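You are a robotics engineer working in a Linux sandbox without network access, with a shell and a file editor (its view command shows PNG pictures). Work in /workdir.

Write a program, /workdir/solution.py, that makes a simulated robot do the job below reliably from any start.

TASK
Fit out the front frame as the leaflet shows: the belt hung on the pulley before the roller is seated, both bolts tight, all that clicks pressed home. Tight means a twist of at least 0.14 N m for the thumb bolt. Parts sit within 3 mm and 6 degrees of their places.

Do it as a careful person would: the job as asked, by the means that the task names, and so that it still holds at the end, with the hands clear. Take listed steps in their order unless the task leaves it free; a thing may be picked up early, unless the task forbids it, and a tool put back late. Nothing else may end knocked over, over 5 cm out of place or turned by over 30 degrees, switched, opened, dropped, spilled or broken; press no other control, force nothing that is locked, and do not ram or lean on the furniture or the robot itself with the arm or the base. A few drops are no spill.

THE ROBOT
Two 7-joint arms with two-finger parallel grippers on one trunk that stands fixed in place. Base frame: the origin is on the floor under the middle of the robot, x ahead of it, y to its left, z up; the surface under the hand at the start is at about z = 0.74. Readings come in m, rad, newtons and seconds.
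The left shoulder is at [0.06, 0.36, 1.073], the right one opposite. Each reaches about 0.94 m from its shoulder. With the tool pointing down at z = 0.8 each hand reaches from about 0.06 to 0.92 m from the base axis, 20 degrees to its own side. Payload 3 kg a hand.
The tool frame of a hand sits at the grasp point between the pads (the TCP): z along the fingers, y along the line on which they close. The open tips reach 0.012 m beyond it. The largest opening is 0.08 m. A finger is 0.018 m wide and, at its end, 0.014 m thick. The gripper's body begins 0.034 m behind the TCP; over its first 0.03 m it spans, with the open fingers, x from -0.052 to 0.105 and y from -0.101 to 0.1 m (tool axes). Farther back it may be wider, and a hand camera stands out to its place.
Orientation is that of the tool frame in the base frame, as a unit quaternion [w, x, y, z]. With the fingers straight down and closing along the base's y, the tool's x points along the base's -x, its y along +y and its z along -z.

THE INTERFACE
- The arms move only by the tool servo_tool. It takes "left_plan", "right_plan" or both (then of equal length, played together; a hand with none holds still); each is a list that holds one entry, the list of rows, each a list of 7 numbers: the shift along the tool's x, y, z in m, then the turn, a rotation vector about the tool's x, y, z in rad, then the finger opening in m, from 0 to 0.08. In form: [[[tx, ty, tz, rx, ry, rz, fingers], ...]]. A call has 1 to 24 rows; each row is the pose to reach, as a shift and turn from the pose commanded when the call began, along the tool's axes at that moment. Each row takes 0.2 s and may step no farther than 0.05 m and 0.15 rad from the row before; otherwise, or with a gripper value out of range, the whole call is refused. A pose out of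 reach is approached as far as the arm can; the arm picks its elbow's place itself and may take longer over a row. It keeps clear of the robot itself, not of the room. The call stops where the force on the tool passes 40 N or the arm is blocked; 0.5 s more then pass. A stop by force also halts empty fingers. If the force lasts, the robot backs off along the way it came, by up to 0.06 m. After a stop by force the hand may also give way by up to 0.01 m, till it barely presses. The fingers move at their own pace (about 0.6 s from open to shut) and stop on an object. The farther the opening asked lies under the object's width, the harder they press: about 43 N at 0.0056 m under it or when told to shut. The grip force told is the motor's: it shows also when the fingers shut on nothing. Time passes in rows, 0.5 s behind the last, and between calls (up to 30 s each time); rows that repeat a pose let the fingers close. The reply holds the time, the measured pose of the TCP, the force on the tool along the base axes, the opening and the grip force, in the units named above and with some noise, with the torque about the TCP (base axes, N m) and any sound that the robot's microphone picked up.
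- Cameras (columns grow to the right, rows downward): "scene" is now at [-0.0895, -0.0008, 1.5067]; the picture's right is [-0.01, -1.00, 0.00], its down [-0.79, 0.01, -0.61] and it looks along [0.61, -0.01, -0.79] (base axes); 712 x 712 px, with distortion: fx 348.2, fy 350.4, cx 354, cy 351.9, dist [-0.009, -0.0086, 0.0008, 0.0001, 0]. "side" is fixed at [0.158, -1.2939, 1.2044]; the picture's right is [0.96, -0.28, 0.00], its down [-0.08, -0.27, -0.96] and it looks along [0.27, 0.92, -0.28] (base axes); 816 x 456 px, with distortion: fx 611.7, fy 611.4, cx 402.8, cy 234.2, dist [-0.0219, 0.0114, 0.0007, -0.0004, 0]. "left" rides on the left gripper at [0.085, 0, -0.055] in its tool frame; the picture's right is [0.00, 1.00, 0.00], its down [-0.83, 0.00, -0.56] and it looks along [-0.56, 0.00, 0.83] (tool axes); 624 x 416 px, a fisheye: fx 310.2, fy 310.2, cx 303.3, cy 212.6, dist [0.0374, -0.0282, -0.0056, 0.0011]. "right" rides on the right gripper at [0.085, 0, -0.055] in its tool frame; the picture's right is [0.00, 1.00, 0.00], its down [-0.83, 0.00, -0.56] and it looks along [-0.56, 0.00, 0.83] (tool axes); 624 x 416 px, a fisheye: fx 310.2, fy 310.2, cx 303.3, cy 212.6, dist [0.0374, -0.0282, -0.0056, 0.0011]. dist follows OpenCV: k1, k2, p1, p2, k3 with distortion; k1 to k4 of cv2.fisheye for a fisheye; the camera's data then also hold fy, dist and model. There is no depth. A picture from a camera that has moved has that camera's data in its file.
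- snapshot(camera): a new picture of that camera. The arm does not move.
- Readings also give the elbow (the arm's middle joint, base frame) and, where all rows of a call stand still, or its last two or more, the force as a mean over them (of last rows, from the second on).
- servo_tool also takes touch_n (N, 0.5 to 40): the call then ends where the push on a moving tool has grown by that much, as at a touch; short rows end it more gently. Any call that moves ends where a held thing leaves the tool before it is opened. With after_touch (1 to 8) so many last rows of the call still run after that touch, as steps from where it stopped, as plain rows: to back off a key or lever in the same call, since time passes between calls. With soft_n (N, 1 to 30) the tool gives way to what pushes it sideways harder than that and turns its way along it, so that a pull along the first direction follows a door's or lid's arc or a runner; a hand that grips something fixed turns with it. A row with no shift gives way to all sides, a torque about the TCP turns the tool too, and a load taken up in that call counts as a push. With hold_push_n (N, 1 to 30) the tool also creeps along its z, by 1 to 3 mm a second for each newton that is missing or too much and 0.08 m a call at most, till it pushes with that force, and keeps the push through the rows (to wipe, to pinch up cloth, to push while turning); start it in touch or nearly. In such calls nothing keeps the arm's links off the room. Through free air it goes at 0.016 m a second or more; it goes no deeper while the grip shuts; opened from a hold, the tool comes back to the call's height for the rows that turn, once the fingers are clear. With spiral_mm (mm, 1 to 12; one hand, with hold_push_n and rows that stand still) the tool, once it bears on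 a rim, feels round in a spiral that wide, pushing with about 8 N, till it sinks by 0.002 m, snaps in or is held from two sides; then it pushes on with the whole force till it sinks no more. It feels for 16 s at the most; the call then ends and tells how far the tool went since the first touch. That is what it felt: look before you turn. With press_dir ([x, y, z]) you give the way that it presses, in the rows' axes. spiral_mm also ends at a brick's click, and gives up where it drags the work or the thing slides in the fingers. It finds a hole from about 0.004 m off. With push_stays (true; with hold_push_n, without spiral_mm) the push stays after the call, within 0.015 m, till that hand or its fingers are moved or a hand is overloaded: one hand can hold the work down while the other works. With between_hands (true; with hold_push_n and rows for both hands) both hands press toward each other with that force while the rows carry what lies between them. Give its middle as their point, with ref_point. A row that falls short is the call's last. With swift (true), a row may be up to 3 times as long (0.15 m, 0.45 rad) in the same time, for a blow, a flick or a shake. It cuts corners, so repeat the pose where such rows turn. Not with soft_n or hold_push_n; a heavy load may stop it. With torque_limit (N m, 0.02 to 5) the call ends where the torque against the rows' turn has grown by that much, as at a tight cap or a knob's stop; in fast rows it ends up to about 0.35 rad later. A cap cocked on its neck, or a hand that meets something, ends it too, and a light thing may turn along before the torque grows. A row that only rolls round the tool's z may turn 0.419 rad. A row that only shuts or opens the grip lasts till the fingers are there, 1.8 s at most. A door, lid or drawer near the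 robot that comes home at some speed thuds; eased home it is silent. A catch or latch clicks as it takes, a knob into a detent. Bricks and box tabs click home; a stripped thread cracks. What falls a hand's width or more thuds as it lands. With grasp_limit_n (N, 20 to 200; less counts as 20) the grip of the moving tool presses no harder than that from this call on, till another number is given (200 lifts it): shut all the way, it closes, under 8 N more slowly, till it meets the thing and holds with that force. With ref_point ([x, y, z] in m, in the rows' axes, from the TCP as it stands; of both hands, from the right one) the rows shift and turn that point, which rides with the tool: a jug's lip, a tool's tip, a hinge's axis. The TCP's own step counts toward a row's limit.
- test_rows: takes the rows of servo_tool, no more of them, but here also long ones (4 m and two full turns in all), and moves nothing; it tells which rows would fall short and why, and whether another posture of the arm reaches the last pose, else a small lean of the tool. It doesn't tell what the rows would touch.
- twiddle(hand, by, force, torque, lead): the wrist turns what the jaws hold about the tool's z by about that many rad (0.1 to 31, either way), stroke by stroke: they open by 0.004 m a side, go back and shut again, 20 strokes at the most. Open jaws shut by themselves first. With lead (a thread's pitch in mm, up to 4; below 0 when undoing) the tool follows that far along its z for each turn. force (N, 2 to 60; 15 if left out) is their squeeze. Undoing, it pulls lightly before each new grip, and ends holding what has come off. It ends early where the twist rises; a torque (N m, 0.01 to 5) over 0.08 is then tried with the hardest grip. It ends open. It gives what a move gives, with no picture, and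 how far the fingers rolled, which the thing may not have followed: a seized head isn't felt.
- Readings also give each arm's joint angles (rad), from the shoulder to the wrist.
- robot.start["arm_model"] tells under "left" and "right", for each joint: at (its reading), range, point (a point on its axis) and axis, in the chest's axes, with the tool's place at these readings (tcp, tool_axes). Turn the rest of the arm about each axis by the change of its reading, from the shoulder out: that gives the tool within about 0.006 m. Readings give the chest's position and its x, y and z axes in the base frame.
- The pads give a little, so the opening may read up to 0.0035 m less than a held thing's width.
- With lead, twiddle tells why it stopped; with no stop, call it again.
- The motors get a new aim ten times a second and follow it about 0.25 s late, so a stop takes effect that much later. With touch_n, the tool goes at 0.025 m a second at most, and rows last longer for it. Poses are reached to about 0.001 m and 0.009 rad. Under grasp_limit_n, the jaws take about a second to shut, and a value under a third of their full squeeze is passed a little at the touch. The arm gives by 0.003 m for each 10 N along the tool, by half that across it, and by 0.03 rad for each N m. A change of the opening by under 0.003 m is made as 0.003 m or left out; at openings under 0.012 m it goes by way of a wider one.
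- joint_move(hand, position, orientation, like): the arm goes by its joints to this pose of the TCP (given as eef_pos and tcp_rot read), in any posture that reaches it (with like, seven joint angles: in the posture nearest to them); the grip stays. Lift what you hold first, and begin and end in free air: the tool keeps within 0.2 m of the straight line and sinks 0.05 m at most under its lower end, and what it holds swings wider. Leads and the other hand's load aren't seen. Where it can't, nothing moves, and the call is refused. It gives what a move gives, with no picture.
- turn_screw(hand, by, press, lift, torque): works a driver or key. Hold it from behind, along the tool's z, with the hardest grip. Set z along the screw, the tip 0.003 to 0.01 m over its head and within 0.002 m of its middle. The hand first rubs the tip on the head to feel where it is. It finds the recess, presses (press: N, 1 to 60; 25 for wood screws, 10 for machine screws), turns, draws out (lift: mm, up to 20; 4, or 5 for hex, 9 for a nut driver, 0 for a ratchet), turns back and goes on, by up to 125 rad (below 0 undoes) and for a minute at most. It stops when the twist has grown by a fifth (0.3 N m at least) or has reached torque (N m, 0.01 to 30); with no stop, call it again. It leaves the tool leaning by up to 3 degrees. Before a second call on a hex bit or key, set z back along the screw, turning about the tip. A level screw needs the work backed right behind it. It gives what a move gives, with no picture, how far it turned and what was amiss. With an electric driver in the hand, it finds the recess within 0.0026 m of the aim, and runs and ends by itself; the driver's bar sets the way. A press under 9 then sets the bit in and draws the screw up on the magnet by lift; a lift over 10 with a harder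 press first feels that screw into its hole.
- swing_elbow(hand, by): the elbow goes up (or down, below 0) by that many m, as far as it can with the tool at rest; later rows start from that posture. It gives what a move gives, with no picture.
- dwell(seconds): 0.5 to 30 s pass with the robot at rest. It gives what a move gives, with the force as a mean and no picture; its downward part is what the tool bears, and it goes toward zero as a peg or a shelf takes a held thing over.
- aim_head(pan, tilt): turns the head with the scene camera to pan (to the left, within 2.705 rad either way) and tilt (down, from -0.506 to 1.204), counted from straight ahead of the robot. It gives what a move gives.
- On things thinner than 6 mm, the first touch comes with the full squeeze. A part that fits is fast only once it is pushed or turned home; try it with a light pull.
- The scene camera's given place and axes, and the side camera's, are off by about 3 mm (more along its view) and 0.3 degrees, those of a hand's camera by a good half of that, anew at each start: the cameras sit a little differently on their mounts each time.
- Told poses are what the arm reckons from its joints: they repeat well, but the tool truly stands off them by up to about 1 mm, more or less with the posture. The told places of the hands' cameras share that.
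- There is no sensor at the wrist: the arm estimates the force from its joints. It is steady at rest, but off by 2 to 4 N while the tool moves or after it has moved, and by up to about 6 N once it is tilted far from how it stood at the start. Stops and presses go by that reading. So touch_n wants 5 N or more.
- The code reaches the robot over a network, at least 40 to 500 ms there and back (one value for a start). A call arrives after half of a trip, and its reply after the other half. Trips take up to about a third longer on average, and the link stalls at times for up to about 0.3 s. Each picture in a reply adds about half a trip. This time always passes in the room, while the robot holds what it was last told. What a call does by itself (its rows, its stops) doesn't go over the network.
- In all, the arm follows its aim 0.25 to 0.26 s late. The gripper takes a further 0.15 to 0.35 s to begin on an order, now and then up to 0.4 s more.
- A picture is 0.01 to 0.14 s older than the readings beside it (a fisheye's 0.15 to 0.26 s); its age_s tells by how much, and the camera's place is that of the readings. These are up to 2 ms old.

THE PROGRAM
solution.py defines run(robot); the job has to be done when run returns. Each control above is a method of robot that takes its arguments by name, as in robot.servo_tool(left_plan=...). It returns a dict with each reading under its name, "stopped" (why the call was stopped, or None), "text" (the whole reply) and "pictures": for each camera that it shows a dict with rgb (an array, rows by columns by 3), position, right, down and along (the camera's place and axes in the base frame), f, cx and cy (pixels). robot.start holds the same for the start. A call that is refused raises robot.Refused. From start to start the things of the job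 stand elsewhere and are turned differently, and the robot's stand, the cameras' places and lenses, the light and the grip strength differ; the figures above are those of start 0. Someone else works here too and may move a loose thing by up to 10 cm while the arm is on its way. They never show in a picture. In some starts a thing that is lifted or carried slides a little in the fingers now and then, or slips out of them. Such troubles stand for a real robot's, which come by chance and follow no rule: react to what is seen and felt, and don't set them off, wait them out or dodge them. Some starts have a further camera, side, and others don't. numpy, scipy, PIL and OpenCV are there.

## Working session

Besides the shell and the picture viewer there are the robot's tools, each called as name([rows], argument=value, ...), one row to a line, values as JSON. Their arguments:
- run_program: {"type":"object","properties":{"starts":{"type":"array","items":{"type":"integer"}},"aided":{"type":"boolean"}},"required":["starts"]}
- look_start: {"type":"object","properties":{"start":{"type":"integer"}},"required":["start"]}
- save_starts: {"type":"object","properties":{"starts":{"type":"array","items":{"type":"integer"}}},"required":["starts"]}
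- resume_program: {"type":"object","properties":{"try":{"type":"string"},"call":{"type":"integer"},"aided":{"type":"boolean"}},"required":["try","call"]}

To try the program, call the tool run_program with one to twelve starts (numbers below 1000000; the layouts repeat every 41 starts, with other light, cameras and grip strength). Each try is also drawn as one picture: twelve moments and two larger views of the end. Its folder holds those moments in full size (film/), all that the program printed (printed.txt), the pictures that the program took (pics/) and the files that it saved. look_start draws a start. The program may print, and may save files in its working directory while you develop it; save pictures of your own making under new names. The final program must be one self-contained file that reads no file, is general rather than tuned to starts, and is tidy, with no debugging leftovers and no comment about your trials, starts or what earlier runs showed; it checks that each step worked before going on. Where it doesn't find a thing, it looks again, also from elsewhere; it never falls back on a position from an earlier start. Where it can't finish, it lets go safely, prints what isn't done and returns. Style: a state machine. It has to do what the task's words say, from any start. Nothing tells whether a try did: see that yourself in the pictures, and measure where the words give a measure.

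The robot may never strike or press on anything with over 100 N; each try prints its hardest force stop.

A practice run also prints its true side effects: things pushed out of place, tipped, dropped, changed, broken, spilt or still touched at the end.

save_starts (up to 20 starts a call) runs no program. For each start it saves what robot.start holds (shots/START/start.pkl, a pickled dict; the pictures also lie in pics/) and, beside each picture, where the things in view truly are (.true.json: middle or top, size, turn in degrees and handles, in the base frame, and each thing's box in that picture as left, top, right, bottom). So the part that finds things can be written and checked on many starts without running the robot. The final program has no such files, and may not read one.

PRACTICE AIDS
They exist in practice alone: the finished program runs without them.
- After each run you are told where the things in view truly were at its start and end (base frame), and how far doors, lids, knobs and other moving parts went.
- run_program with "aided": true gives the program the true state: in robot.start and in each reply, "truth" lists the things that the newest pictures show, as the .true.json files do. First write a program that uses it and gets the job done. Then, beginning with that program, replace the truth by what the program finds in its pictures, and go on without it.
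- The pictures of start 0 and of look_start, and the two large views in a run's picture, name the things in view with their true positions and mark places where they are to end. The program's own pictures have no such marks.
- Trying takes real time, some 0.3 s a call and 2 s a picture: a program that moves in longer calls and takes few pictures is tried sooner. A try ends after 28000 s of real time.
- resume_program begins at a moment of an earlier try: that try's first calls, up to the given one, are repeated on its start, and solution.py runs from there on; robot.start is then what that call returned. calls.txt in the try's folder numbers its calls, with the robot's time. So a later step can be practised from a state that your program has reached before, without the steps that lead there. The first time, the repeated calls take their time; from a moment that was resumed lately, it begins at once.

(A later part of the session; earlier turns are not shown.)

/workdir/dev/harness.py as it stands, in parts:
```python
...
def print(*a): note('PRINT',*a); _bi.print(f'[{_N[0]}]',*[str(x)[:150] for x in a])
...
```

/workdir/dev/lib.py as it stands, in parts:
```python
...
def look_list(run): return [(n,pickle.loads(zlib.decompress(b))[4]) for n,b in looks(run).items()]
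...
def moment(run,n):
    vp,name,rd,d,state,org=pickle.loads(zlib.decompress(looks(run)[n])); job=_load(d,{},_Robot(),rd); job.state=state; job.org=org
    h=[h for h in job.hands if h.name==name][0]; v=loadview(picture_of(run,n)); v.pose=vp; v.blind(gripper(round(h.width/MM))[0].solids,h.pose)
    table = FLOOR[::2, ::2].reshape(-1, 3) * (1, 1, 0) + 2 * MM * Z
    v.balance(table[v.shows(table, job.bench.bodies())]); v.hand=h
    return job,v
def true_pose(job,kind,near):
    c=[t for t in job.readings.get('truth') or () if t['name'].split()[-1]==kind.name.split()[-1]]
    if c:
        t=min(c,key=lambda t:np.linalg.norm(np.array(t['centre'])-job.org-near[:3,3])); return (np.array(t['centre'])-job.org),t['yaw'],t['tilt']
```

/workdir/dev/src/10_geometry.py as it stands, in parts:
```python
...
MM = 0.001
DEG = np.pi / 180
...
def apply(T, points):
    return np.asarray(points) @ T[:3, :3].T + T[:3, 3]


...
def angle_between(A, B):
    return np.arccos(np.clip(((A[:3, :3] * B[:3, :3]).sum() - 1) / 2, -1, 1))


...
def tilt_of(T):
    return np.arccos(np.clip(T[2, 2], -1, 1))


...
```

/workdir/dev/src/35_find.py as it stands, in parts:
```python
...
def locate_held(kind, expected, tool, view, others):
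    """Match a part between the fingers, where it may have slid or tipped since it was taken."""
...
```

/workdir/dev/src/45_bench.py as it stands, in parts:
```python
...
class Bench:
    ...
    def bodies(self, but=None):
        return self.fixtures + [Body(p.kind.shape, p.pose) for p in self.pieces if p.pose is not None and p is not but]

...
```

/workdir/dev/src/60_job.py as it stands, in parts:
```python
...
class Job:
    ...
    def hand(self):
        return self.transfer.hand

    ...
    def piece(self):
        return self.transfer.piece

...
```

```bash
cd /workdir/dev; cat > t12.py <<'EOF'
from lib import *
import collections
def note(*a): pass
def one(a):
    run,n=a; job,v=moment(run,n); k=job.piece.kind
    if job.transfer.aside: return
    t=true_pose(job,k,job.held); m=locate_held(k,job.held,job.hand.pose,v,job.bench.bodies())
    c=lambda T: apply(T,k.shape.centre)
    if t is None or np.linalg.norm(t[0]-c(job.held))>.03: return k.name,f'{run[9:]}#{n}',None,(c(m.pose)-c(job.held))/MM,m.score,0,angle_between(m.pose,job.held)/DEG
    return k.name,f'{run[9:]}#{n}',(c(job.held)-t[0])/MM,(c(m.pose)-t[0])/MM,m.score,t[2],tilt_of(m.pose)/DEG
from multiprocessing import Pool
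jobs=[(os.path.basename(d),n) for d in sorted(glob.glob(f'/workdir/runs/{sys.argv[1]}*')) for n,s in look_list(os.path.basename(d)) if s=='CARRY']
R=[r for r in Pool(2).map(one,jobs) if r]; D=collections.defaultdict(list)
for r in R: D[r[0]].append(r)
for k,v in D.items():
    w=[r for r in v if r[2] is not None]
    if w:
        a,b=np.array([r[2] for r in w]),np.array([r[3] for r in w])
        print(k,len(w),'nominal xy %.1f z %.1f | seen xy %.1f z %.1f score %.2f'%(np.median(np.hypot(*a.T[:2])),np.median(a[:,2]),np.median(np.hypot(*b.T[:2])),np.median(b[:,2]),np.median([r[4] for r in w])))
        for r in w:
            if max(np.abs(r[2]).max(),np.abs(r[3]).max())>2.5 or abs(r[5]-r[6])>3: print('    ',r[1],r[2].round(1),r[3].round(1),'%.2f tilt %d/%.0f'%r[4:])
    else: print(k,'shift',*[f'{r[1]}:{np.linalg.norm(r[3]):.1f}/{r[6]:.0f}' for r in v])
EOF
OMP_NUM_THREADS=1 python t12.py 018
```

```text
held 1.49 0.65 [-2.15  0.26  1.52  0.17 -0.84 -0.  ] 1.63 0.58 [ 4.92  0.62 -5.06  0.32 -3.68  0.1 ]
held 1.56 0.65 [-1.01  1.44  0.37 -0.24 -1.61 -0.04] 1.56 0.65 [-1.01  1.44  0.37 -0.24 -1.61 -0.04]
held 1.52 0.66 [-0.56  0.06  0.58 -0.01 -2.53 -0.  ] 1.53 0.66 [-0.34  0.09  0.39  0.06 -3.69  0.05]
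held 1.84 0.48 [ 0.2   0.2  -1.7   0.07  1.7   0.03] 1.85 0.48 [ 0.35  0.19 -1.84  0.04  2.24  0.02]
held 1.69 0.76 [ 0.48 -0.43 -0.16 -0.04 -1.03 -0.12] 1.69 0.76 [ 0.48 -0.43 -0.16 -0.04 -1.03 -0.12]
held 1.88 0.65 [ 0.78 -0.21 -0.5   0.1  -0.66  0.16] 1.89 0.59 [  7.68  -0.05  -2.9   -0.   -24.6   -0.01]
held 1.88 0.85 [-1.42 -0.38 -1.12 -0.02  0.39 -0.15] 1.90 0.85 [-1.51 -0.38 -1.19 -0.01  0.92 -0.19]
held 1.54 0.60 [-0.49 -1.14  1.06  0.12 -0.37  0.01] 1.54 0.60 [-0.49 -1.14  1.06  0.12 -0.37  0.01]
held 1.66 0.58 [-0.91  0.17  1.88 -0.    0.96 -0.  ] 1.66 0.58 [-0.91  0.17  1.88 -0.    0.96 -0.  ]
held 1.49 0.58 [-0.58  0.2   1.27 -0.03  0.67 -0.  ] 1.49 0.58 [-0.58  0.2   1.27 -0.03  0.67 -0.  ]
held 1.79 0.51 [-0.69  0.45 -0.03 -0.03  0.44  0.15] 1.79 0.51 [-0.69  0.45 -0.03 -0.03  0.44  0.15]
held 0.65 0.71 [ 1.25 -0.23 -0.97  0.06  0.19 -0.16] 0.66 0.71 [ 5.14 -0.23 -0.5   0.04 -9.22 -0.16]
held 0.90 0.72 [ 0.71  0.39 -0.59 -0.18  0.1   0.26] 0.90 0.72 [ 0.71  0.39 -0.59 -0.18  0.1   0.26]
held 1.23 0.79 [ 3.17  0.87  3.02 -0.15 -1.62  0.47] 1.42 0.58 [-0.07  0.39  1.   -0.    9.59  0.08]
held 1.57 0.76 [-4.84  0.71  0.03 -0.29  0.74  0.27] 1.89 0.72 [-7.79  0.28  8.38 -0.3  18.99  0.21]
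held 1.47 0.72 [ 0.49 -0.14  0.04 -0.2   0.09  0.1 ] 1.50 0.74 [-2.99 -0.48  9.52 -0.11 19.3   0.03]
held 1.71 0.55 [ 0.12 -0.54  1.88 -0.07 -0.07 -0.31] 1.73 0.55 [-0.26 -0.7   1.59 -0.1   1.04 -0.42]
held 1.86 0.63 [-1.09 -0.46  0.31  0.12 -0.16  0.01] 1.86 0.63 [-1.09 -0.46  0.31  0.12 -0.16  0.01]
held 1.64 0.64 [-1.7  -0.43 -0.01 -0.44  0.32  0.02] 1.64 0.64 [-1.7  -0.43 -0.01 -0.44  0.32  0.02]
held 1.45 0.64 [-2.23 -0.69  0.5   0.01 -1.5   0.01] 1.50 0.72 [-3.93 -0.53  3.02 -0.08  4.86  0.15]
held 1.69 0.48 [ 2.59 -1.08 -1.29  0.11  0.79 -0.05] 1.71 0.48 [ 2.77 -1.14 -1.43  0.06  1.53 -0.05]
held 1.21 0.64 [-5.02  0.03  3.11  0.02 -1.14 -0.  ] 1.25 0.61 [-3.34 -0.1   1.36  0.04 -3.46  0.01]
held 0.97 0.58 [ 0.46 -0.05 -1.03  0.01  0.39 -0.  ] 0.97 0.58 [ 0.46 -0.05 -1.03  0.01  0.39 -0.  ]
held 1.70 0.90 [-0.23 -1.33  0.92 -0.15  0.21  0.03] 1.70 0.90 [-0.23 -1.33  0.92 -0.15  0.21  0.03]
held 1.62 0.45 [ 0.04 -0.09 -0.9   0.02 -0.14  0.  ] 1.62 0.45 [ 0.04 -0.09 -0.9   0.02 -0.14  0.  ]
held 1.18 0.59 [-2.82 -0.31  1.23  0.04  0.22 -0.01] 1.21 0.56 [-3.72 -0.49  1.83  0.02 -4.24  0.03]
held 1.84 0.46 [-0.76  0.16 -1.45  0.08  0.96 -0.01] 1.85 0.46 [-0.6   0.16 -1.56  0.08  1.39 -0.  ]
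held 1.29 0.89 [-0.72 -0.38  0.1   0.01  0.12 -0.3 ] 1.29 0.89 [-0.72 -0.38  0.1   0.01  0.12 -0.3 ]
held 1.56 0.65 [-1.22 -1.09 -0.06 -0.18  0.25  0.12] 1.58 0.67 [-1.86 -0.95  0.08  0.1   3.44 -0.04]
held 1.46 0.54 [-4.47 -1.21  2.31  0.11 -0.87  0.09] 1.48 0.54 [-4.57 -1.25  2.43  0.11 -2.    0.1 ]
held 1.61 0.48 [-3.67 -1.03 -0.66  0.    1.03  0.06] 1.61 0.48 [-3.67 -1.03 -0.66  0.    1.03  0.06]
held 1.65 0.45 [ 1.08 -1.37 -1.45  0.02  0.34  0.03] 1.65 0.45 [ 1.08 -1.37 -1.45  0.02  0.34  0.03]
held 1.78 0.36 [-4.41 -0.86  0.95  0.22 -0.22 -0.4 ] 1.79 0.38 [-6.69 -0.85  3.08  0.18  8.82 -0.39]
held 1.56 0.55 [-0.67  0.2  -1.08  0.1   0.38 -0.39] 1.56 0.55 [-0.67  0.2  -1.08  0.1   0.38 -0.39]
held 0.79 0.63 [-0.53  0.3  -1.47  0.05 -0.08  0.22] 0.85 0.64 [-4.2   0.35 -1.39  0.06  9.39  0.15]
held 1.63 0.78 [-0.24 -0.39 -0.86 -0.05  0.28 -0.1 ] 1.63 0.78 [-0.24 -0.39 -0.86 -0.05  0.28 -0.1 ]
held 1.74 0.73 [ 0.28  0.94 -0.35 -0.07  0.4   0.1 ] 1.79 0.79 [  1.98   0.7   -2.56  -0.05 -16.79   0.09]
held 1.68 0.56 [ 1.92 -0.33 -0.03 -0.07 -0.42 -0.35] 1.68 0.56 [ 1.92 -0.33 -0.03 -0.07 -0.42 -0.35]
held 1.50 0.62 [ 0.55 -0.22 -1.02 -0.09  1.15  0.  ] 1.69 0.63 [-0.45 -0.21  0.14 -0.16 -2.51 -0.01]
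held 1.58 0.64 [-2.56 -0.41  0.61 -0.29 -0.25  0.01] 1.58 0.64 [-2.56 -0.41  0.61 -0.29 -0.25  0.01]
held 1.31 0.56 [-2.19 -1.14  0.72  0.08 -0.19  0.04] 1.46 0.56 [ 0.25 -1.4  -1.28 -0.05  9.02  0.01]
held 1.68 0.49 [-1.45 -0.91 -1.44  0.14  0.89 -0.07] 1.68 0.49 [-1.45 -0.91 -1.44  0.14  0.89 -0.07]
held 1.54 0.63 [-1.91 -0.17 -0.06  0.01 -0.32  0.03] 1.58 0.71 [-0.85 -0.19 -0.5   0.02 -2.91  0.04]
held 1.83 0.47 [-0.44 -0.69 -1.53  0.03  1.03  0.  ] 1.84 0.47 [-0.21 -0.69 -1.72  0.01  1.84  0.  ]
held 1.99 0.86 [-0.56 -0.42  0.09 -0.    0.14  0.23] 2.03 0.87 [-0.89 -0.43 -0.12  0.02  1.24  0.18]
held 1.61 0.58 [-0.45 -1.9   0.02 -0.03  0.49  0.  ] 1.61 0.58 [-0.45 -1.9   0.02 -0.03  0.49  0.  ]
held 1.68 0.52 [-2.25  0.2  -0.59  0.01  0.61 -0.01] 1.68 0.52 [-2.25  0.2  -0.59  0.01  0.61 -0.01]
held 1.50 0.46 [-0.31 -0.91 -0.63  0.06 -1.74  0.01] 1.50 0.46 [-0.31 -0.91 -0.63  0.06 -1.74  0.01]
held 2.32 0.38 [-1.42  0.2  -3.73 -0.03  0.79  0.05] 2.32 0.38 [-1.42  0.2  -3.73 -0.03  0.79  0.05]
held 1.66 0.56 [-0.61  0.21  0.14 -0.07 -0.16 -0.24] 1.68 0.56 [-0.03  0.24  0.47 -0.01 -1.97 -0.08]
held 1.69 0.56 [-0.16 -0.32  0.39 -0.04 -0.24 -0.13] 1.69 0.56 [-0.16 -0.32  0.39 -0.04 -0.24 -0.13]
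held 1.85 0.63 [-1.27 -1.17 -0.25  0.48  0.53  0.01] 1.94 0.57 [ 6.31 -1.03 -7.63  0.35 -4.03 -0.03]
held 1.53 0.64 [-2.46 -0.17 -0.55 -0.36 -0.55 -0.  ] 1.53 0.64 [-2.46 -0.17 -0.55 -0.36 -0.55 -0.  ]
held 1.38 0.68 [-2.19 -0.03  2.45 -0.04 -1.96  0.05] 1.51 0.63 [ 6.21 -0.27 -4.64 -0.02  8.99 -0.01]
held 1.68 0.67 [-0.89  1.48 -2.06 -0.04 -0.6  -0.16] 1.74 0.57 [  3.07   1.44  -2.46   0.01 -19.84   0.02]
held 1.13 0.62 [-2.19 -0.69  1.5   0.03 -0.23  0.01] 1.20 0.65 [ 1.34  0.01 -1.5  -0.01  9.16  0.01]
held 1.29 0.47 [-0.5  -0.3  -0.98 -0.12 -0.32  0.07] 1.29 0.47 [-0.3  -0.28 -1.12 -0.11  0.18  0.06]
held 1.59 0.56 [-1.82 -0.2   0.68 -0.05  0.09 -0.02] 1.59 0.56 [-1.82 -0.2   0.68 -0.05  0.09 -0.02]
held 1.66 0.52 [-1.87  0.37 -0.08 -0.01  0.7  -0.01] 1.66 0.52 [-1.87  0.37 -0.08 -0.01  0.7  -0.01]
held 1.58 0.51 [-1.43 -0.1  -0.77  0.04  0.07  0.  ] 1.60 0.51 [-1.02 -0.11 -1.19 -0.02  1.77  0.  ]
held 1.67 0.44 [-0.25  0.53 -0.75  0.11  0.08 -0.05] 1.69 0.44 [ 5.45  0.49 -3.48  0.01 -6.03  0.14]
held 1.59 0.49 [-0.41  0.23 -0.57  0.1  -0.41  0.11] 1.59 0.49 [-0.41  0.23 -0.57  0.1  -0.41  0.11]
held 2.06 0.39 [-0.69  1.38  0.89 -0.1  -0.46  0.34] 2.06 0.39 [-0.69  1.38  0.89 -0.1  -0.46  0.34]
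held 0.72 0.62 [ 1.37 -0.72 -4.14 -0.09  0.22 -0.26] 0.74 0.45 [ -0.17   0.83   1.48  -0.05 -24.95   0.15]
held 0.63 0.62 [ 0.17  0.57 -2.13 -0.05  0.03  0.45] 0.72 0.64 [-2.88  0.92 -2.52 -0.18  9.61 -0.01]
held 1.44 0.64 [-0.17  0.54 -0.36 -0.04 -0.78  0.16] 1.44 0.64 [-0.17  0.54 -0.36 -0.04 -0.78  0.16]
held 1.31 0.67 [ 0.16  0.37 -0.01 -0.02  1.31 -0.07] 1.33 0.67 [ 0.17  0.37 -0.02  0.    1.55 -0.06]
held 1.68 0.56 [ 2.05 -0.13 -1.85 -0.24 -0.17 -0.78] 1.68 0.56 [ 2.05 -0.13 -1.85 -0.24 -0.17 -0.78]
held 1.64 0.63 [-1.47 -0.33  1.63 -0.08  0.19  0.01] 1.64 0.63 [-1.47 -0.33  1.63 -0.08  0.19  0.01]
held 1.58 0.63 [-0.97  0.1  -0.32 -0.29  0.07 -0.  ] 1.58 0.63 [-0.97  0.1  -0.32 -0.29  0.07 -0.  ]
held 1.19 0.60 [-4.28  0.49  3.28 -0.15 -0.58 -0.04] 1.23 0.57 [-2.63  0.6   1.59 -0.07 -3.59 -0.03]
held 1.04 0.59 [-5.13  0.23  2.78  0.   -0.46 -0.02] 1.14 0.61 [ -4.14   0.62   3.55   0.06 -24.74   0.03]
held 1.87 0.53 [ 0.18 -0.82 -1.17  0.05 -1.17  0.1 ] 1.92 0.63 [  6.79  -0.95  -2.9    0.   -15.82  -0.04]
held 1.65 0.69 [ 0.46  0.36  0.27 -0.03 -1.6  -0.06] 1.65 0.69 [ 0.46  0.36  0.27 -0.03 -1.6  -0.06]
held 1.84 0.46 [-0.4   0.24 -0.74 -0.02  0.73 -0.  ] 1.85 0.46 [-0.21  0.23 -0.89 -0.03  1.21  0.  ]
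held 1.96 0.87 [-0.43  0.69 -0.48 -0.07  0.42  0.06] 1.98 0.88 [-0.62  0.68 -0.48 -0.09  1.11  0.07]
held 1.61 0.54 [ 0.31  0.06 -0.23  0.23  0.25  0.12] 1.61 0.54 [ 0.31  0.06 -0.23  0.23  0.25  0.12]
held 1.61 0.53 [-2.15  0.58  0.46 -0.03  0.73 -0.02] 1.63 0.53 [-2.91  0.61  1.29 -0.03 -2.13 -0.03]
held 1.50 0.55 [-1.75 -0.01  0.9   0.02  0.57 -0.  ] 1.50 0.54 [-1.43 -0.09  0.68  0.07 -3.23  0.01]
held 1.61 0.65 [ 0.98  0.38  0.93 -0.08 -0.26  0.01] 1.61 0.65 [ 0.98  0.38  0.93 -0.08 -0.26  0.01]
held 1.56 0.67 [-0.03  0.21  0.03 -0.15 -0.15  0.42] 1.56 0.67 [-0.03  0.21  0.03 -0.15 -0.15  0.42]held 2.06 0.90 [-0.92  1.04  0.07 -0.12  0.72  0.17] 2.06 0.90 [-0.92  1.04  0.07 -0.12  0.72  0.17]
held 1.57 0.55 [ 1.92  0.62 -0.25  0.12  0.01  0.08] 1.57 0.55 [ 1.92  0.62 -0.25  0.12  0.01  0.08]
held 1.59 0.55 [-2.54  0.44  2.06 -0.03  0.73 -0.02] 1.60 0.55 [-3.28  0.48  2.81 -0.02 -2.22 -0.03]
held 1.52 0.53 [-0.67  0.95 -0.44 -0.06  1.37 -0.01] 1.52 0.53 [-1.35  0.72  0.35  0.01 -2.73 -0.02]
held 1.74 0.37 [ 0.88  0.59 -0.21 -0.01 -0.83  0.09] 1.77 0.35 [ 3.61  0.69 -1.73 -0.   -2.87  0.14]
held 1.45 0.52 [ 0.66  0.42  1.31  0.   -1.61  0.01] 1.45 0.52 [ 0.66  0.42  1.31  0.   -1.61  0.01]
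held 1.90 0.44 [ 0.67  0.19 -0.35  0.12 -0.45 -0.39] 1.90 0.44 [ 0.67  0.19 -0.35  0.12 -0.45 -0.39]
held 0.48 0.83 [ 7.25  0.5   6.58 -0.03  1.23  0.4 ] 0.56 0.77 [ 5.38 -0.43 -4.19 -0.   20.9  -0.11]
held 1.33 0.74 [ 0.95  0.45 -1.03 -0.03  0.59  0.47] 1.56 0.74 [-2.58 -0.04  8.22 -0.18 19.36  0.42]
held 1.17 0.67 [ 0.16  0.6  -1.    0.06  1.33 -0.15] 1.19 0.68 [-0.93  0.45  0.7   0.   -4.13 -0.22]
held 1.24 0.65 [-1.33  0.45  3.11 -0.02  0.06 -0.01] 1.25 0.64 [-1.36  0.5   3.63  0.04 -3.06 -0.  ]
held 1.38 0.63 [-0.76  0.66 -0.3  -0.06 -0.49 -0.01] 1.41 0.62 [-1.41  0.66  0.51 -0.14 -3.45 -0.03]
held 1.31 0.70 [-2.59  0.31  2.81 -0.01 -2.44 -0.01] 1.37 0.79 [-5.31  0.11  7.67 -0.03 10.23  0.02]
held 1.49 0.48 [-0.79 -0.32 -0.7   0.02  0.3   0.  ] 1.49 0.48 [-0.79 -0.32 -0.7   0.02  0.3   0.  ]
held 1.38 0.56 [-1.71  0.85  1.88 -0.04 -2.56 -0.03] 1.40 0.57 [-2.14  0.85  2.12 -0.12 -3.66 -0.05]
held 1.95 0.86 [-0.37  0.57 -0.39 -0.02  0.77  0.08] 1.97 0.86 [-0.48  0.58 -0.4  -0.02  1.27  0.08]
held 1.67 0.58 [ 0.58  1.21  1.6  -0.16  0.53 -0.07] 1.67 0.58 [ 0.58  1.21  1.6  -0.16  0.53 -0.07]
held 1.59 0.58 [-0.77  0.26  1.32 -0.01  0.69 -0.  ] 1.60 0.58 [-1.91  0.2   2.45  0.01 -2.55 -0.  ]
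held 1.56 0.57 [-1.46  1.34  1.36 -0.06 -1.16 -0.03] 1.62 0.56 [-1.54  1.39  1.38 -0.07 -2.36 -0.04]
held 1.79 0.55 [-1.68 -0.22  1.06 -0.08  0.4  -0.1 ] 1.79 0.55 [-2.49 -0.19  1.72 -0.05  1.05 -0.11]
held 0.55 0.83 [ 7.93  0.36  6.68 -0.04  1.34 -0.08] 0.68 0.69 [ 5.13  0.06 -0.3   0.13 -9.21  0.52]
held 1.32 0.66 [ 0.54  0.29 -1.15 -0.08  0.08 -0.31] 1.32 0.66 [ 0.54  0.29 -1.15 -0.08  0.08 -0.31]
held 1.49 0.67 [-0.38  0.75 -1.01  0.02 -0.18 -0.03] 1.49 0.67 [-0.38  0.75 -1.01  0.02 -0.18 -0.03]
held 1.70 0.53 [-1.18  0.81  0.68 -0.12  0.61 -0.33] 1.70 0.53 [-1.18  0.81  0.68 -0.12  0.61 -0.33]
held 1.60 0.53 [-4.88  0.51  1.16  0.   -0.93 -0.04] 1.60 0.53 [-4.88  0.51  1.16  0.   -0.93 -0.04]
held 1.62 0.59 [-2.26  1.12  0.25 -0.14 -0.55  0.03] 1.62 0.59 [-2.26  1.12  0.25 -0.14 -0.55  0.03]
held 1.73 0.48 [ 0.54  0.46 -1.35 -0.11 -1.79  0.07] 1.74 0.54 [-8.27  0.42  0.32 -0.11 25.83  0.09]
held 1.61 0.49 [ 1.61 -0.79  0.29 -0.    0.44 -0.02] 1.61 0.49 [ 1.61 -0.79  0.29 -0.    0.44 -0.02]
held 0.70 0.73 [ 1.74  1.16 -1.49  0.14  0.26 -0.05] 0.70 0.73 [ 3.72  1.15 -1.36  0.13 -4.45 -0.07]
held 1.75 0.72 [ 0.73 -0.01 -0.01 -0.11 -1.06 -0.09] 1.79 0.72 [ 0.71  0.28 -0.25 -0.1  -5.1  -0.08]
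held 1.32 0.56 [-5.53 -0.77 -9.36  0.04 -1.16  0.07] 1.40 0.64 [-2.84 -0.9   0.85 -0.04 -1.24  0.04]
held 1.64 0.71 [-0.63  0.76  3.55 -0.12 -2.43 -0.2 ] 1.67 0.73 [-0.12  0.87  3.18 -0.07 -3.36 -0.1 ]
held 1.83 0.49 [-0.17  1.18 -0.43  0.03  0.93 -0.  ] 1.83 0.49 [-0.06  1.2  -0.5   0.    1.35 -0.  ]
held 1.29 0.62 [-4.28 -0.16  4.06  0.06 -0.84  0.01] 1.34 0.58 [-2.15 -0.22  1.83  0.04 -3.44  0.01]
held 1.86 0.47 [-0.31 -0.39 -0.36  0.05  1.09 -0.  ] 1.87 0.47 [-0.14 -0.39 -0.49  0.04  1.56 -0.  ]
held 2.02 0.85 [-0.77  0.11  0.42 -0.05  1.11  0.1 ] 2.03 0.85 [-0.84  0.11  0.41 -0.04  1.5   0.1 ]
held 1.58 0.54 [-0.38 -0.78 -1.34  0.16  0.28  0.09] 1.58 0.54 [-0.38 -0.78 -1.34  0.16  0.28  0.09]
held 1.50 0.55 [-2.85  0.53  1.64  0.02  0.11 -0.02] 1.50 0.54 [-3.08  0.52  1.81  0.02 -1.2  -0.02]
held 1.69 0.54 [-1.42  0.25 -0.71 -0.08  1.39  0.08] 1.69 0.54 [-1.42  0.25 -0.71 -0.08  1.39  0.08]
held 1.47 0.45 [-0.59 -0.84 -1.77  0.07 -1.79  0.01] 1.47 0.45 [-0.59 -0.84 -1.77  0.07 -1.79  0.01]
held 2.10 0.51 [-1.06 -0.55  0.54  0.27  1.03 -0.33] 2.10 0.51 [-1.06 -0.55  0.54  0.27  1.03 -0.33]
held 1.46 0.56 [ 0.41 -0.23  0.24 -0.02 -0.17  0.09] 1.49 0.55 [ 1.42 -0.2   0.14 -0.   -5.17  0.06]
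held 0.72 0.73 [ 1.39 -0.02 -1.17 -0.1   0.22 -0.18] 0.76 0.73 [ 5.2   0.04 -0.62 -0.09 -9.21 -0.26]
held 0.98 0.68 [ 3.08 -0.78 -2.19  0.   -0.22 -0.13] 1.36 0.69 [-0.59 -0.72 -4.43  0.01 14.17 -0.39]
held 1.65 0.52 [-1.48 -0.22 -1.27 -0.14  0.09 -0.25] 1.66 0.52 [-0.85 -0.03 -0.88 -0.06 -1.96 -0.08]
held 1.73 0.64 [-1.57 -0.59  1.33  0.05  0.22  0.01] 1.74 0.64 [-1.29 -0.49  1.69  0.3  -2.85  0.04]
held 1.60 0.65 [-1.16 -0.87  0.16 -0.1  -0.39  0.01] 1.60 0.65 [-1.16 -0.87  0.16 -0.1  -0.39  0.01]
held 1.75 0.50 [ 0.69  0.39 -0.29  0.04  1.42  0.05] 1.88 0.62 [  9.24   0.65  -1.51   0.05 -25.83   0.13]
held 0.69 0.74 [ 1.73 -0.99 -1.   -0.06  0.27 -0.1 ] 0.74 0.75 [ 7.01  0.33 -8.92 -0.22 26.28  0.5 ]
held 0.85 0.65 [ 1.21  0.03 -2.34 -0.11  0.18 -0.09] 0.85 0.65 [ 1.21  0.03 -2.34 -0.11  0.18 -0.09]
held 1.60 0.66 [-0.65 -0.47  0.54 -0.06 -0.22  0.14] 1.63 0.66 [-0.34 -0.71  0.11 -0.04  1.18  0.1 ]
held 1.39 0.67 [ 0.46 -0.86 -0.04  0.03  1.52  0.08] 1.42 0.68 [-0.42 -0.35  1.73  0.09 -4.82  0.14]
held 1.71 0.55 [ 2.39 -0.76 -0.78 -0.21  0.31 -0.78] 1.76 0.54 [ 1.97 -0.97 -1.18 -0.24  1.61 -0.9 ]
held 1.82 0.63 [-1.02 -0.35  0.88 -0.03 -1.11  0.  ] 1.82 0.63 [-1.02 -0.35  0.88 -0.03 -1.11  0.  ]
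held 1.40 0.64 [-1.59 -0.9   0.94 -0.2  -0.55  0.02] 1.40 0.64 [-1.59 -0.9   0.94 -0.2  -0.55  0.02]
held 1.27 0.63 [-3.01 -0.7   2.22 -0.02 -2.34  0.03] 1.28 0.62 [ 0.01 -0.64 -0.24  0.02 13.99 -0.01]
held 1.66 0.66 [-0.05  0.29 -3.04 -0.04 -0.29 -0.1 ] 1.66 0.66 [-0.05  0.29 -3.04 -0.04 -0.29 -0.1 ]
held 1.20 0.56 [-4.34 -0.55  3.27  0.05 -1.29  0.04] 1.29 0.52 [-2.44 -0.62  1.33  0.04 -4.41  0.03]
held 1.82 0.47 [-0.75 -0.23 -1.52  0.01  0.75  0.  ] 1.84 0.47 [-0.61 -0.23 -1.62  0.    1.18  0.  ]
held 1.92 0.94 [ 0.09 -0.85  0.67  0.07  0.87 -0.11] 2.00 0.94 [-0.02 -0.84  0.55  0.07  1.49 -0.09]
held 1.52 0.68 [ 0.45 -0.61 -1.18  0.    0.04 -0.01] 1.67 0.70 [-3.   -0.42  2.99  0.05 10.71 -0.04]
held 1.41 0.53 [-2.48 -0.69  1.27 -0.01 -0.14  0.03] 1.41 0.53 [-2.48 -0.69  1.27 -0.01 -0.14  0.03]
held 1.53 0.69 [-1.03 -0.55 -0.36 -0.18  0.29  0.22] 1.59 0.66 [-2.65 -1.1   0.8  -0.   -2.94  0.05]
held 1.58 0.45 [-0.92  0.08 -0.68  0.12  1.16 -0.05] 1.60 0.44 [ 5.32 -0.   -3.54  0.01 -5.89  0.02]
held 1.60 0.42 [ 0.87 -0.37 -0.29 -0.04 -1.46 -0.03] 1.60 0.42 [ 0.87 -0.37 -0.29 -0.04 -1.46 -0.03]
held 1.60 0.66 [ 0.5  -0.49 -0.34 -0.09  0.19  0.28] 1.60 0.66 [ 0.04 -0.49 -0.12 -0.08  1.02  0.19]
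held 0.82 0.72 [ 1.65 -1.08 -1.6  -0.13  0.26 -0.17] 0.82 0.72 [ 1.65 -1.08 -1.6  -0.13  0.26 -0.17]
held 0.78 0.66 [ 0.8   0.39 -0.43 -0.12  0.13 -0.24] 0.78 0.65 [ 4.67  0.34  0.05 -0.13 -9.27 -0.17]
held 1.50 0.67 [ 0.01 -0.66 -0.09  0.03  0.02 -0.  ] 1.50 0.67 [ 0.01 -0.66 -0.09  0.03  0.02 -0.  ]
held 1.70 0.71 [ 3.01 -1.32  2.12  0.17 -0.15  0.02] 1.70 0.71 [ 3.01 -1.32  2.12  0.17 -0.15  0.02]
held 1.63 0.56 [-4.26 -0.51 -0.46 -0.02 -2.48  0.27] 1.63 0.56 [-4.26 -0.51 -0.46 -0.02 -2.48  0.27]
held 1.61 0.56 [ 0.22 -0.33  0.34 -0.04 -0.38 -0.16] 1.64 0.56 [ 0.75 -0.28  0.66  0.   -2.25 -0.04]
held 1.62 0.57 [ 0.26 -0.    1.88  0.2   0.08 -0.49] 1.62 0.57 [ 0.26 -0.    1.88  0.2   0.08 -0.49]
held 1.28 0.63 [-1.65  0.23  0.72  0.17 -0.39 -0.  ] 1.28 0.63 [-1.65  0.23  0.72  0.17 -0.39 -0.  ]
held 1.16 0.63 [-0.32  0.63 -1.49 -0.41 -0.18 -0.02] 1.18 0.63 [-1.23  0.62 -0.82 -0.38 -2.14 -0.06]
held 1.33 0.53 [-1.77 -0.6   0.93 -0.02  0.58  0.02] 1.44 0.53 [-2.16 -0.54  1.39  0.04 -3.9   0.02]
held 1.37 0.60 [-1.49  0.77  1.76 -0.08 -2.7  -0.03] 1.37 0.60 [-1.49  0.77  1.76 -0.08 -2.7  -0.03]
held 1.87 0.58 [ 0.82 -0.67  0.42 -0.03 -0.62 -0.06] 1.88 0.64 [  7.53  -0.64  -1.66   0.01 -14.98  -0.03]
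held 1.93 0.89 [-0.43  0.58 -0.79 -0.03  0.66  0.09] 1.93 0.89 [-0.43  0.58 -0.79 -0.03  0.66  0.09]
held 1.50 0.56 [ 0.27  0.59 -0.69 -0.05 -0.29 -0.03] 1.50 0.56 [ 0.27  0.59 -0.69 -0.05 -0.29 -0.03]
held 1.66 0.42 [ 1.22  0.51  1.05 -0.11 -0.78 -0.06] 1.71 0.40 [ 4.37  0.5  -0.68 -0.14 -3.26 -0.08]
held 2.03 0.46 [-0.74  0.9   0.92 -0.23  1.35  0.43] 2.04 0.46 [-1.11  0.89  1.35 -0.27  1.95  0.41]
held 1.41 0.51 [ 5.36 -0.92 -5.79  0.14 -1.45 -0.25] 1.51 0.55 [11.41 -0.   -8.72  0.06 -8.94 -0.19]
held 0.74 0.66 [ 0.8   1.03 -1.18 -0.01  0.12 -0.13] 0.74 0.66 [-1.16  1.03 -1.17  0.01  4.83 -0.12]
held 1.29 0.70 [ 0.24  0.9  -0.56 -0.01 -0.38 -0.21] 1.34 0.70 [ 0.04  0.83 -0.94  0.03  1.24 -0.2 ]
held 1.28 0.64 [ 0.75  1.35 -1.   -0.18  0.63  0.01] 1.30 0.75 [-2.85 -0.06 10.39 -0.14 23.7   0.21]
held 1.64 0.53 [-3.23  0.63 -0.94 -0.12  0.32 -0.15] 1.64 0.53 [-3.23  0.63 -0.94 -0.12  0.32 -0.15]
held 1.47 0.63 [-0.85 -0.09  0.86  0.18 -0.92  0.01] 1.47 0.63 [-0.85 -0.09  0.86  0.18 -0.92  0.01]
held 1.40 0.63 [-1.26  0.55 -0.35  0.12 -0.79 -0.01] 1.40 0.63 [-1.26  0.55 -0.35  0.12 -0.79 -0.01]
held 1.32 0.63 [-1.71  1.2   2.17 -0.26 -2.12 -0.06] 1.32 0.63 [-1.71  1.2   2.17 -0.26 -2.12 -0.06]
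held 1.43 0.54 [-0.37  0.46 -1.38  0.01 -0.6  -0.01] 1.43 0.54 [-0.37  0.46 -1.38  0.01 -0.6  -0.01]
held 1.28 0.57 [-1.3   0.37  1.4  -0.04 -1.79 -0.01] 1.30 0.57 [-1.64  0.42  1.55 -0.11 -3.34 -0.03]

held 1.45 0.72 [ 0.34  1.11  1.41 -0.16 -0.73  0.25] 1.64 0.82 [-3.54 -0.23  9.62 -0.38 13.71  0.33]
held 1.58 0.63 [-2.13 -0.72  0.22  0.5  -0.77  0.04] 1.58 0.63 [-2.13 -0.72  0.22  0.5  -0.77  0.04]
held 1.61 0.64 [-1.18  0.8   0.21 -0.35 -0.3  -0.02] 1.61 0.64 [-1.18  0.8   0.21 -0.35 -0.3  -0.02]
held 1.25 0.63 [-2.84  0.98  2.75 -0.27 -1.7  -0.07] 1.25 0.62 [-0.49  1.35  0.69 -0.02  9.98 -0.  ]
held 1.89 0.56 [ 1.17 -1.35 -1.45 -0.01 -0.66 -0.03] 1.91 0.62 [  7.66  -1.33  -3.31   0.01 -14.95  -0.04]
held 1.50 0.65 [-2.99  0.64  1.43  0.   -2.52 -0.04] 1.52 0.64 [-3.99  0.42  2.18 -0.03 -4.65 -0.  ]
held 1.65 0.58 [-1.    0.18  1.06 -0.02  0.77  0.02] 1.65 0.58 [-1.    0.18  1.06 -0.02  0.77  0.02]
held 1.54 0.56 [-0.74  0.54  0.15 -0.13 -0.11 -0.08] 1.54 0.56 [-0.74  0.54  0.15 -0.13 -0.11 -0.08]
held 1.53 0.53 [-2.29  0.3   1.14 -0.01  0.86 -0.01] 1.54 0.53 [-3.2   0.19  2.13 -0.04 -2.32 -0.01]
held 1.53 0.54 [-4.12 -1.14  2.38  0.04  0.25  0.08] 1.53 0.54 [-4.12 -1.14  2.38  0.04  0.25  0.08]
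held 1.85 0.33 [0.03 0.   0.28 0.   0.38 0.  ] 1.85 0.33 [0.03 0.   0.28 0.   0.38 0.  ]
held 1.13 0.55 [-0.44  1.2   2.02 -0.16 -1.31 -0.02] 1.13 0.55 [-0.44  1.2   2.02 -0.16 -1.31 -0.02]
held 2.20 0.50 [-1.86  1.03  2.25 -0.22 -0.96  0.32] 2.20 0.50 [-1.86  1.03  2.25 -0.22 -0.96  0.32]
held 1.51 0.59 [-0.65 -0.9   1.9   0.07 -0.6   0.06] 1.51 0.59 [-0.65 -0.9   1.9   0.07 -0.6   0.06]
held 1.15 0.76 [ 2.37 -1.12  0.96  0.18  0.36 -0.11] 1.17 0.76 [ 4.04 -1.12  1.6   0.18 -4.35 -0.04]
held 0.92 0.81 [ 6.88 -0.27  4.97  0.    1.14 -0.09] 0.93 0.81 [ 3.21 -0.33  4.71 -0.02 10.43  0.14]
held 1.57 0.68 [-1.05  0.88  0.49 -0.14 -0.31  0.22] 1.64 0.67 [-0.81  0.85  0.07 -0.14  1.26  0.17]
power module 10 nominal xy 0.9 z 0.2 | seen xy 0.4 z 0.4 score 1.94
     16#37 [-2.9  0.2  0.2] [-2.6  0.9 -0.1] 1.29 tilt 0/0
capacitor 12 nominal xy 1.6 z 0.2 | seen xy 0.8 z 0.4 score 1.58
motor pad 20 nominal xy 1.1 z -0.7 | seen xy 2.3 z -1.2 score 1.57
     13#74 [ 1.7 -0.6 -1.7] [-3.1  1.6 -2. ] 1.60 tilt 0/1
     14#131 [-0.   0.6 -0.3] [-2.8  0.1 -2. ] 1.50 tilt 0/0
     16#80 [ 1.5 -0.5  0.1] [-3.1 -1.8 -2.2] 1.46 tilt 0/1
     5#108 [-1.  -0.7 -1.4] [-3.5  0.  -2.6] 1.41 tilt 0/0
     8#104 [ 0.7 -0.8  0.6] [-3.3  0.3 -1.7] 1.53 tilt 0/0
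sensor shift 10#140:1.0/1 11#139:1.9/0 12#118:0.8/0 13#117:1.5/2 14#150:1.4/1 5#149:1.0/1 6#128:0.9/0 7#146:1.3/0 8#126:0.3/0 9#143:1.6/1
breaker shift 10#156:1.5/2 13#135:1.9/0 14#170:2.1/2 16#123:2.3/0 3#166:1.2/2 5#165:0.8/1 6#144:0.8/0 8#144:2.4/1
cord grommet 7 nominal xy 1.7 z -0.3 | seen xy 1.0 z -1.2 score 2.06
     16#143 [ 2.9 -0.4 -0.3] [-1.5  0.5 -1.2] 1.78 tilt 1/1
     3#185 [-1.2  0.2 -4. ] [ 0.7  0.4 -0.5] 2.32 tilt 0/1
wheel 17 nominal xy 1.0 z 0.5 | seen xy 1.3 z 1.3 score 0.74
     10#209 [ 0.2 -1.   4.4] [-7.6 -0.5 -2.2] 0.48 tilt 1/1
     11#189 [ 0.3 -0.7  1. ] [-8.2 -0.3 -5.6] 0.55 tilt 1/1
     6#181 [ 0.6  0.4 -0.5] [-0.8 -0.3  3.6] 0.72 tilt 1/0
     8#235 [-0.5 -1.8  3. ] [ 2.  -0.6  2.1] 1.15 tilt 0/0
     8#255 [-1.6 -0.3  0.4] [-9.  -0.6 -4.5] 0.92 tilt 1/2
hood 22 nominal xy 1.0 z -0.1 | seen xy 0.4 z 0.1 score 1.48
     12#206 [-1.2 -0.1 -0.4] [-0.4  4.1 -0.6] 1.23 tilt 0/2
     12#228 [-0.3  7.3  2.3] [ 0.1 -0.8 -2.5] 1.89 tilt 11/19
     14#317 [ 1.2 -1.  -4.4] [ 0.5 -0.6  0.2] 1.36 tilt 167/14
     5#267 [2.7 1.2 3.2] [ 0.1 -0.2  0.5] 1.70 tilt 1/1
thumb bolt 11 nominal xy 1.2 z -0.1 | seen xy 1.5 z -0.3 score 1.56
     13#804 [ 1.4 -1.  -0.5] [-4.5 -1.8  8.9] 1.32 tilt 0/1
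bumper 24 nominal xy 1.0 z -0.0 | seen xy 2.7 z -1.7 score 1.32
     10#464 [-1.1 -0.1  0. ] [-1.8 -3.7 -1.7] 1.31 tilt 0/2
     12#603 [ 1.1 -1.4 -1.7] [ 1.1 -3.9 -1.4] 1.45 tilt 0/2
     12#644 [-1.3 -1.3  0.4] [ 2.2  2.2 -2.7] 1.21 tilt 0/1
     13#885 [ 1.  -0.2  3.1] [-0.3 -0.3 -0.3] 1.64 tilt 0/2
     13#924 [-0.2 -0.2  0.6] [ 3.   2.7 -3.5] 1.29 tilt 0/1
     14#590 [-0.8  0.  -1.2] [-1.3  3.  -1.9] 1.18 tilt 0/0
     3#518 [-0.6 -0.2 -0.3] [-1.2  4.2 -3.6] 1.20 tilt 0/1
     5#491 [-0.  -0.3 -0. ] [-0.1 -3.4 -1.6] 1.38 tilt 1/2
     5#547 [-1.4  0.1 -0.6] [-1.4  2.7 -1.7] 1.13 tilt 0/0
     6#417 [-0.6 -0.2 -0.6] [-1.2 -4.4 -3.8] 1.19 tilt 0/1
     6#437 [0.3 4.5 4. ] [-0.8 -0.5  1.2] 1.04 tilt 21/1
     7#529 [-1.8  0.3  0.6] [-1.6 -2.7 -2.1] 1.25 tilt 0/2
     7#570 [ 0.8 -0.3 -0.8] [ 1.   3.2 -1.1] 1.50 tilt 0/2
cushion 21 nominal xy 1.1 z -1.2 | seen xy 0.6 z 0.1 score 1.82
     12#624 [ 4.  -0.7 -2.1] [ 1.1 -0.3 -0.8] 1.69 tilt 1/0
belt 11 nominal xy 1.1 z -0.0 | seen xy 0.5 z -0.1 score 1.68
     5#283 [-0.8 -3.3 -4. ] [-0.2 -0.5 -0.1] 1.63 tilt 94/93
     9#508 [ 0.4 -1.9 -2.6] [-0.2 -0.4  0.2] 1.64 tilt 90/90
switch shift 14#208:0.5/0 16#167:1.2/1 5#197:0.8/0 8#207:2.2/1 9#257:7.8/1
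```

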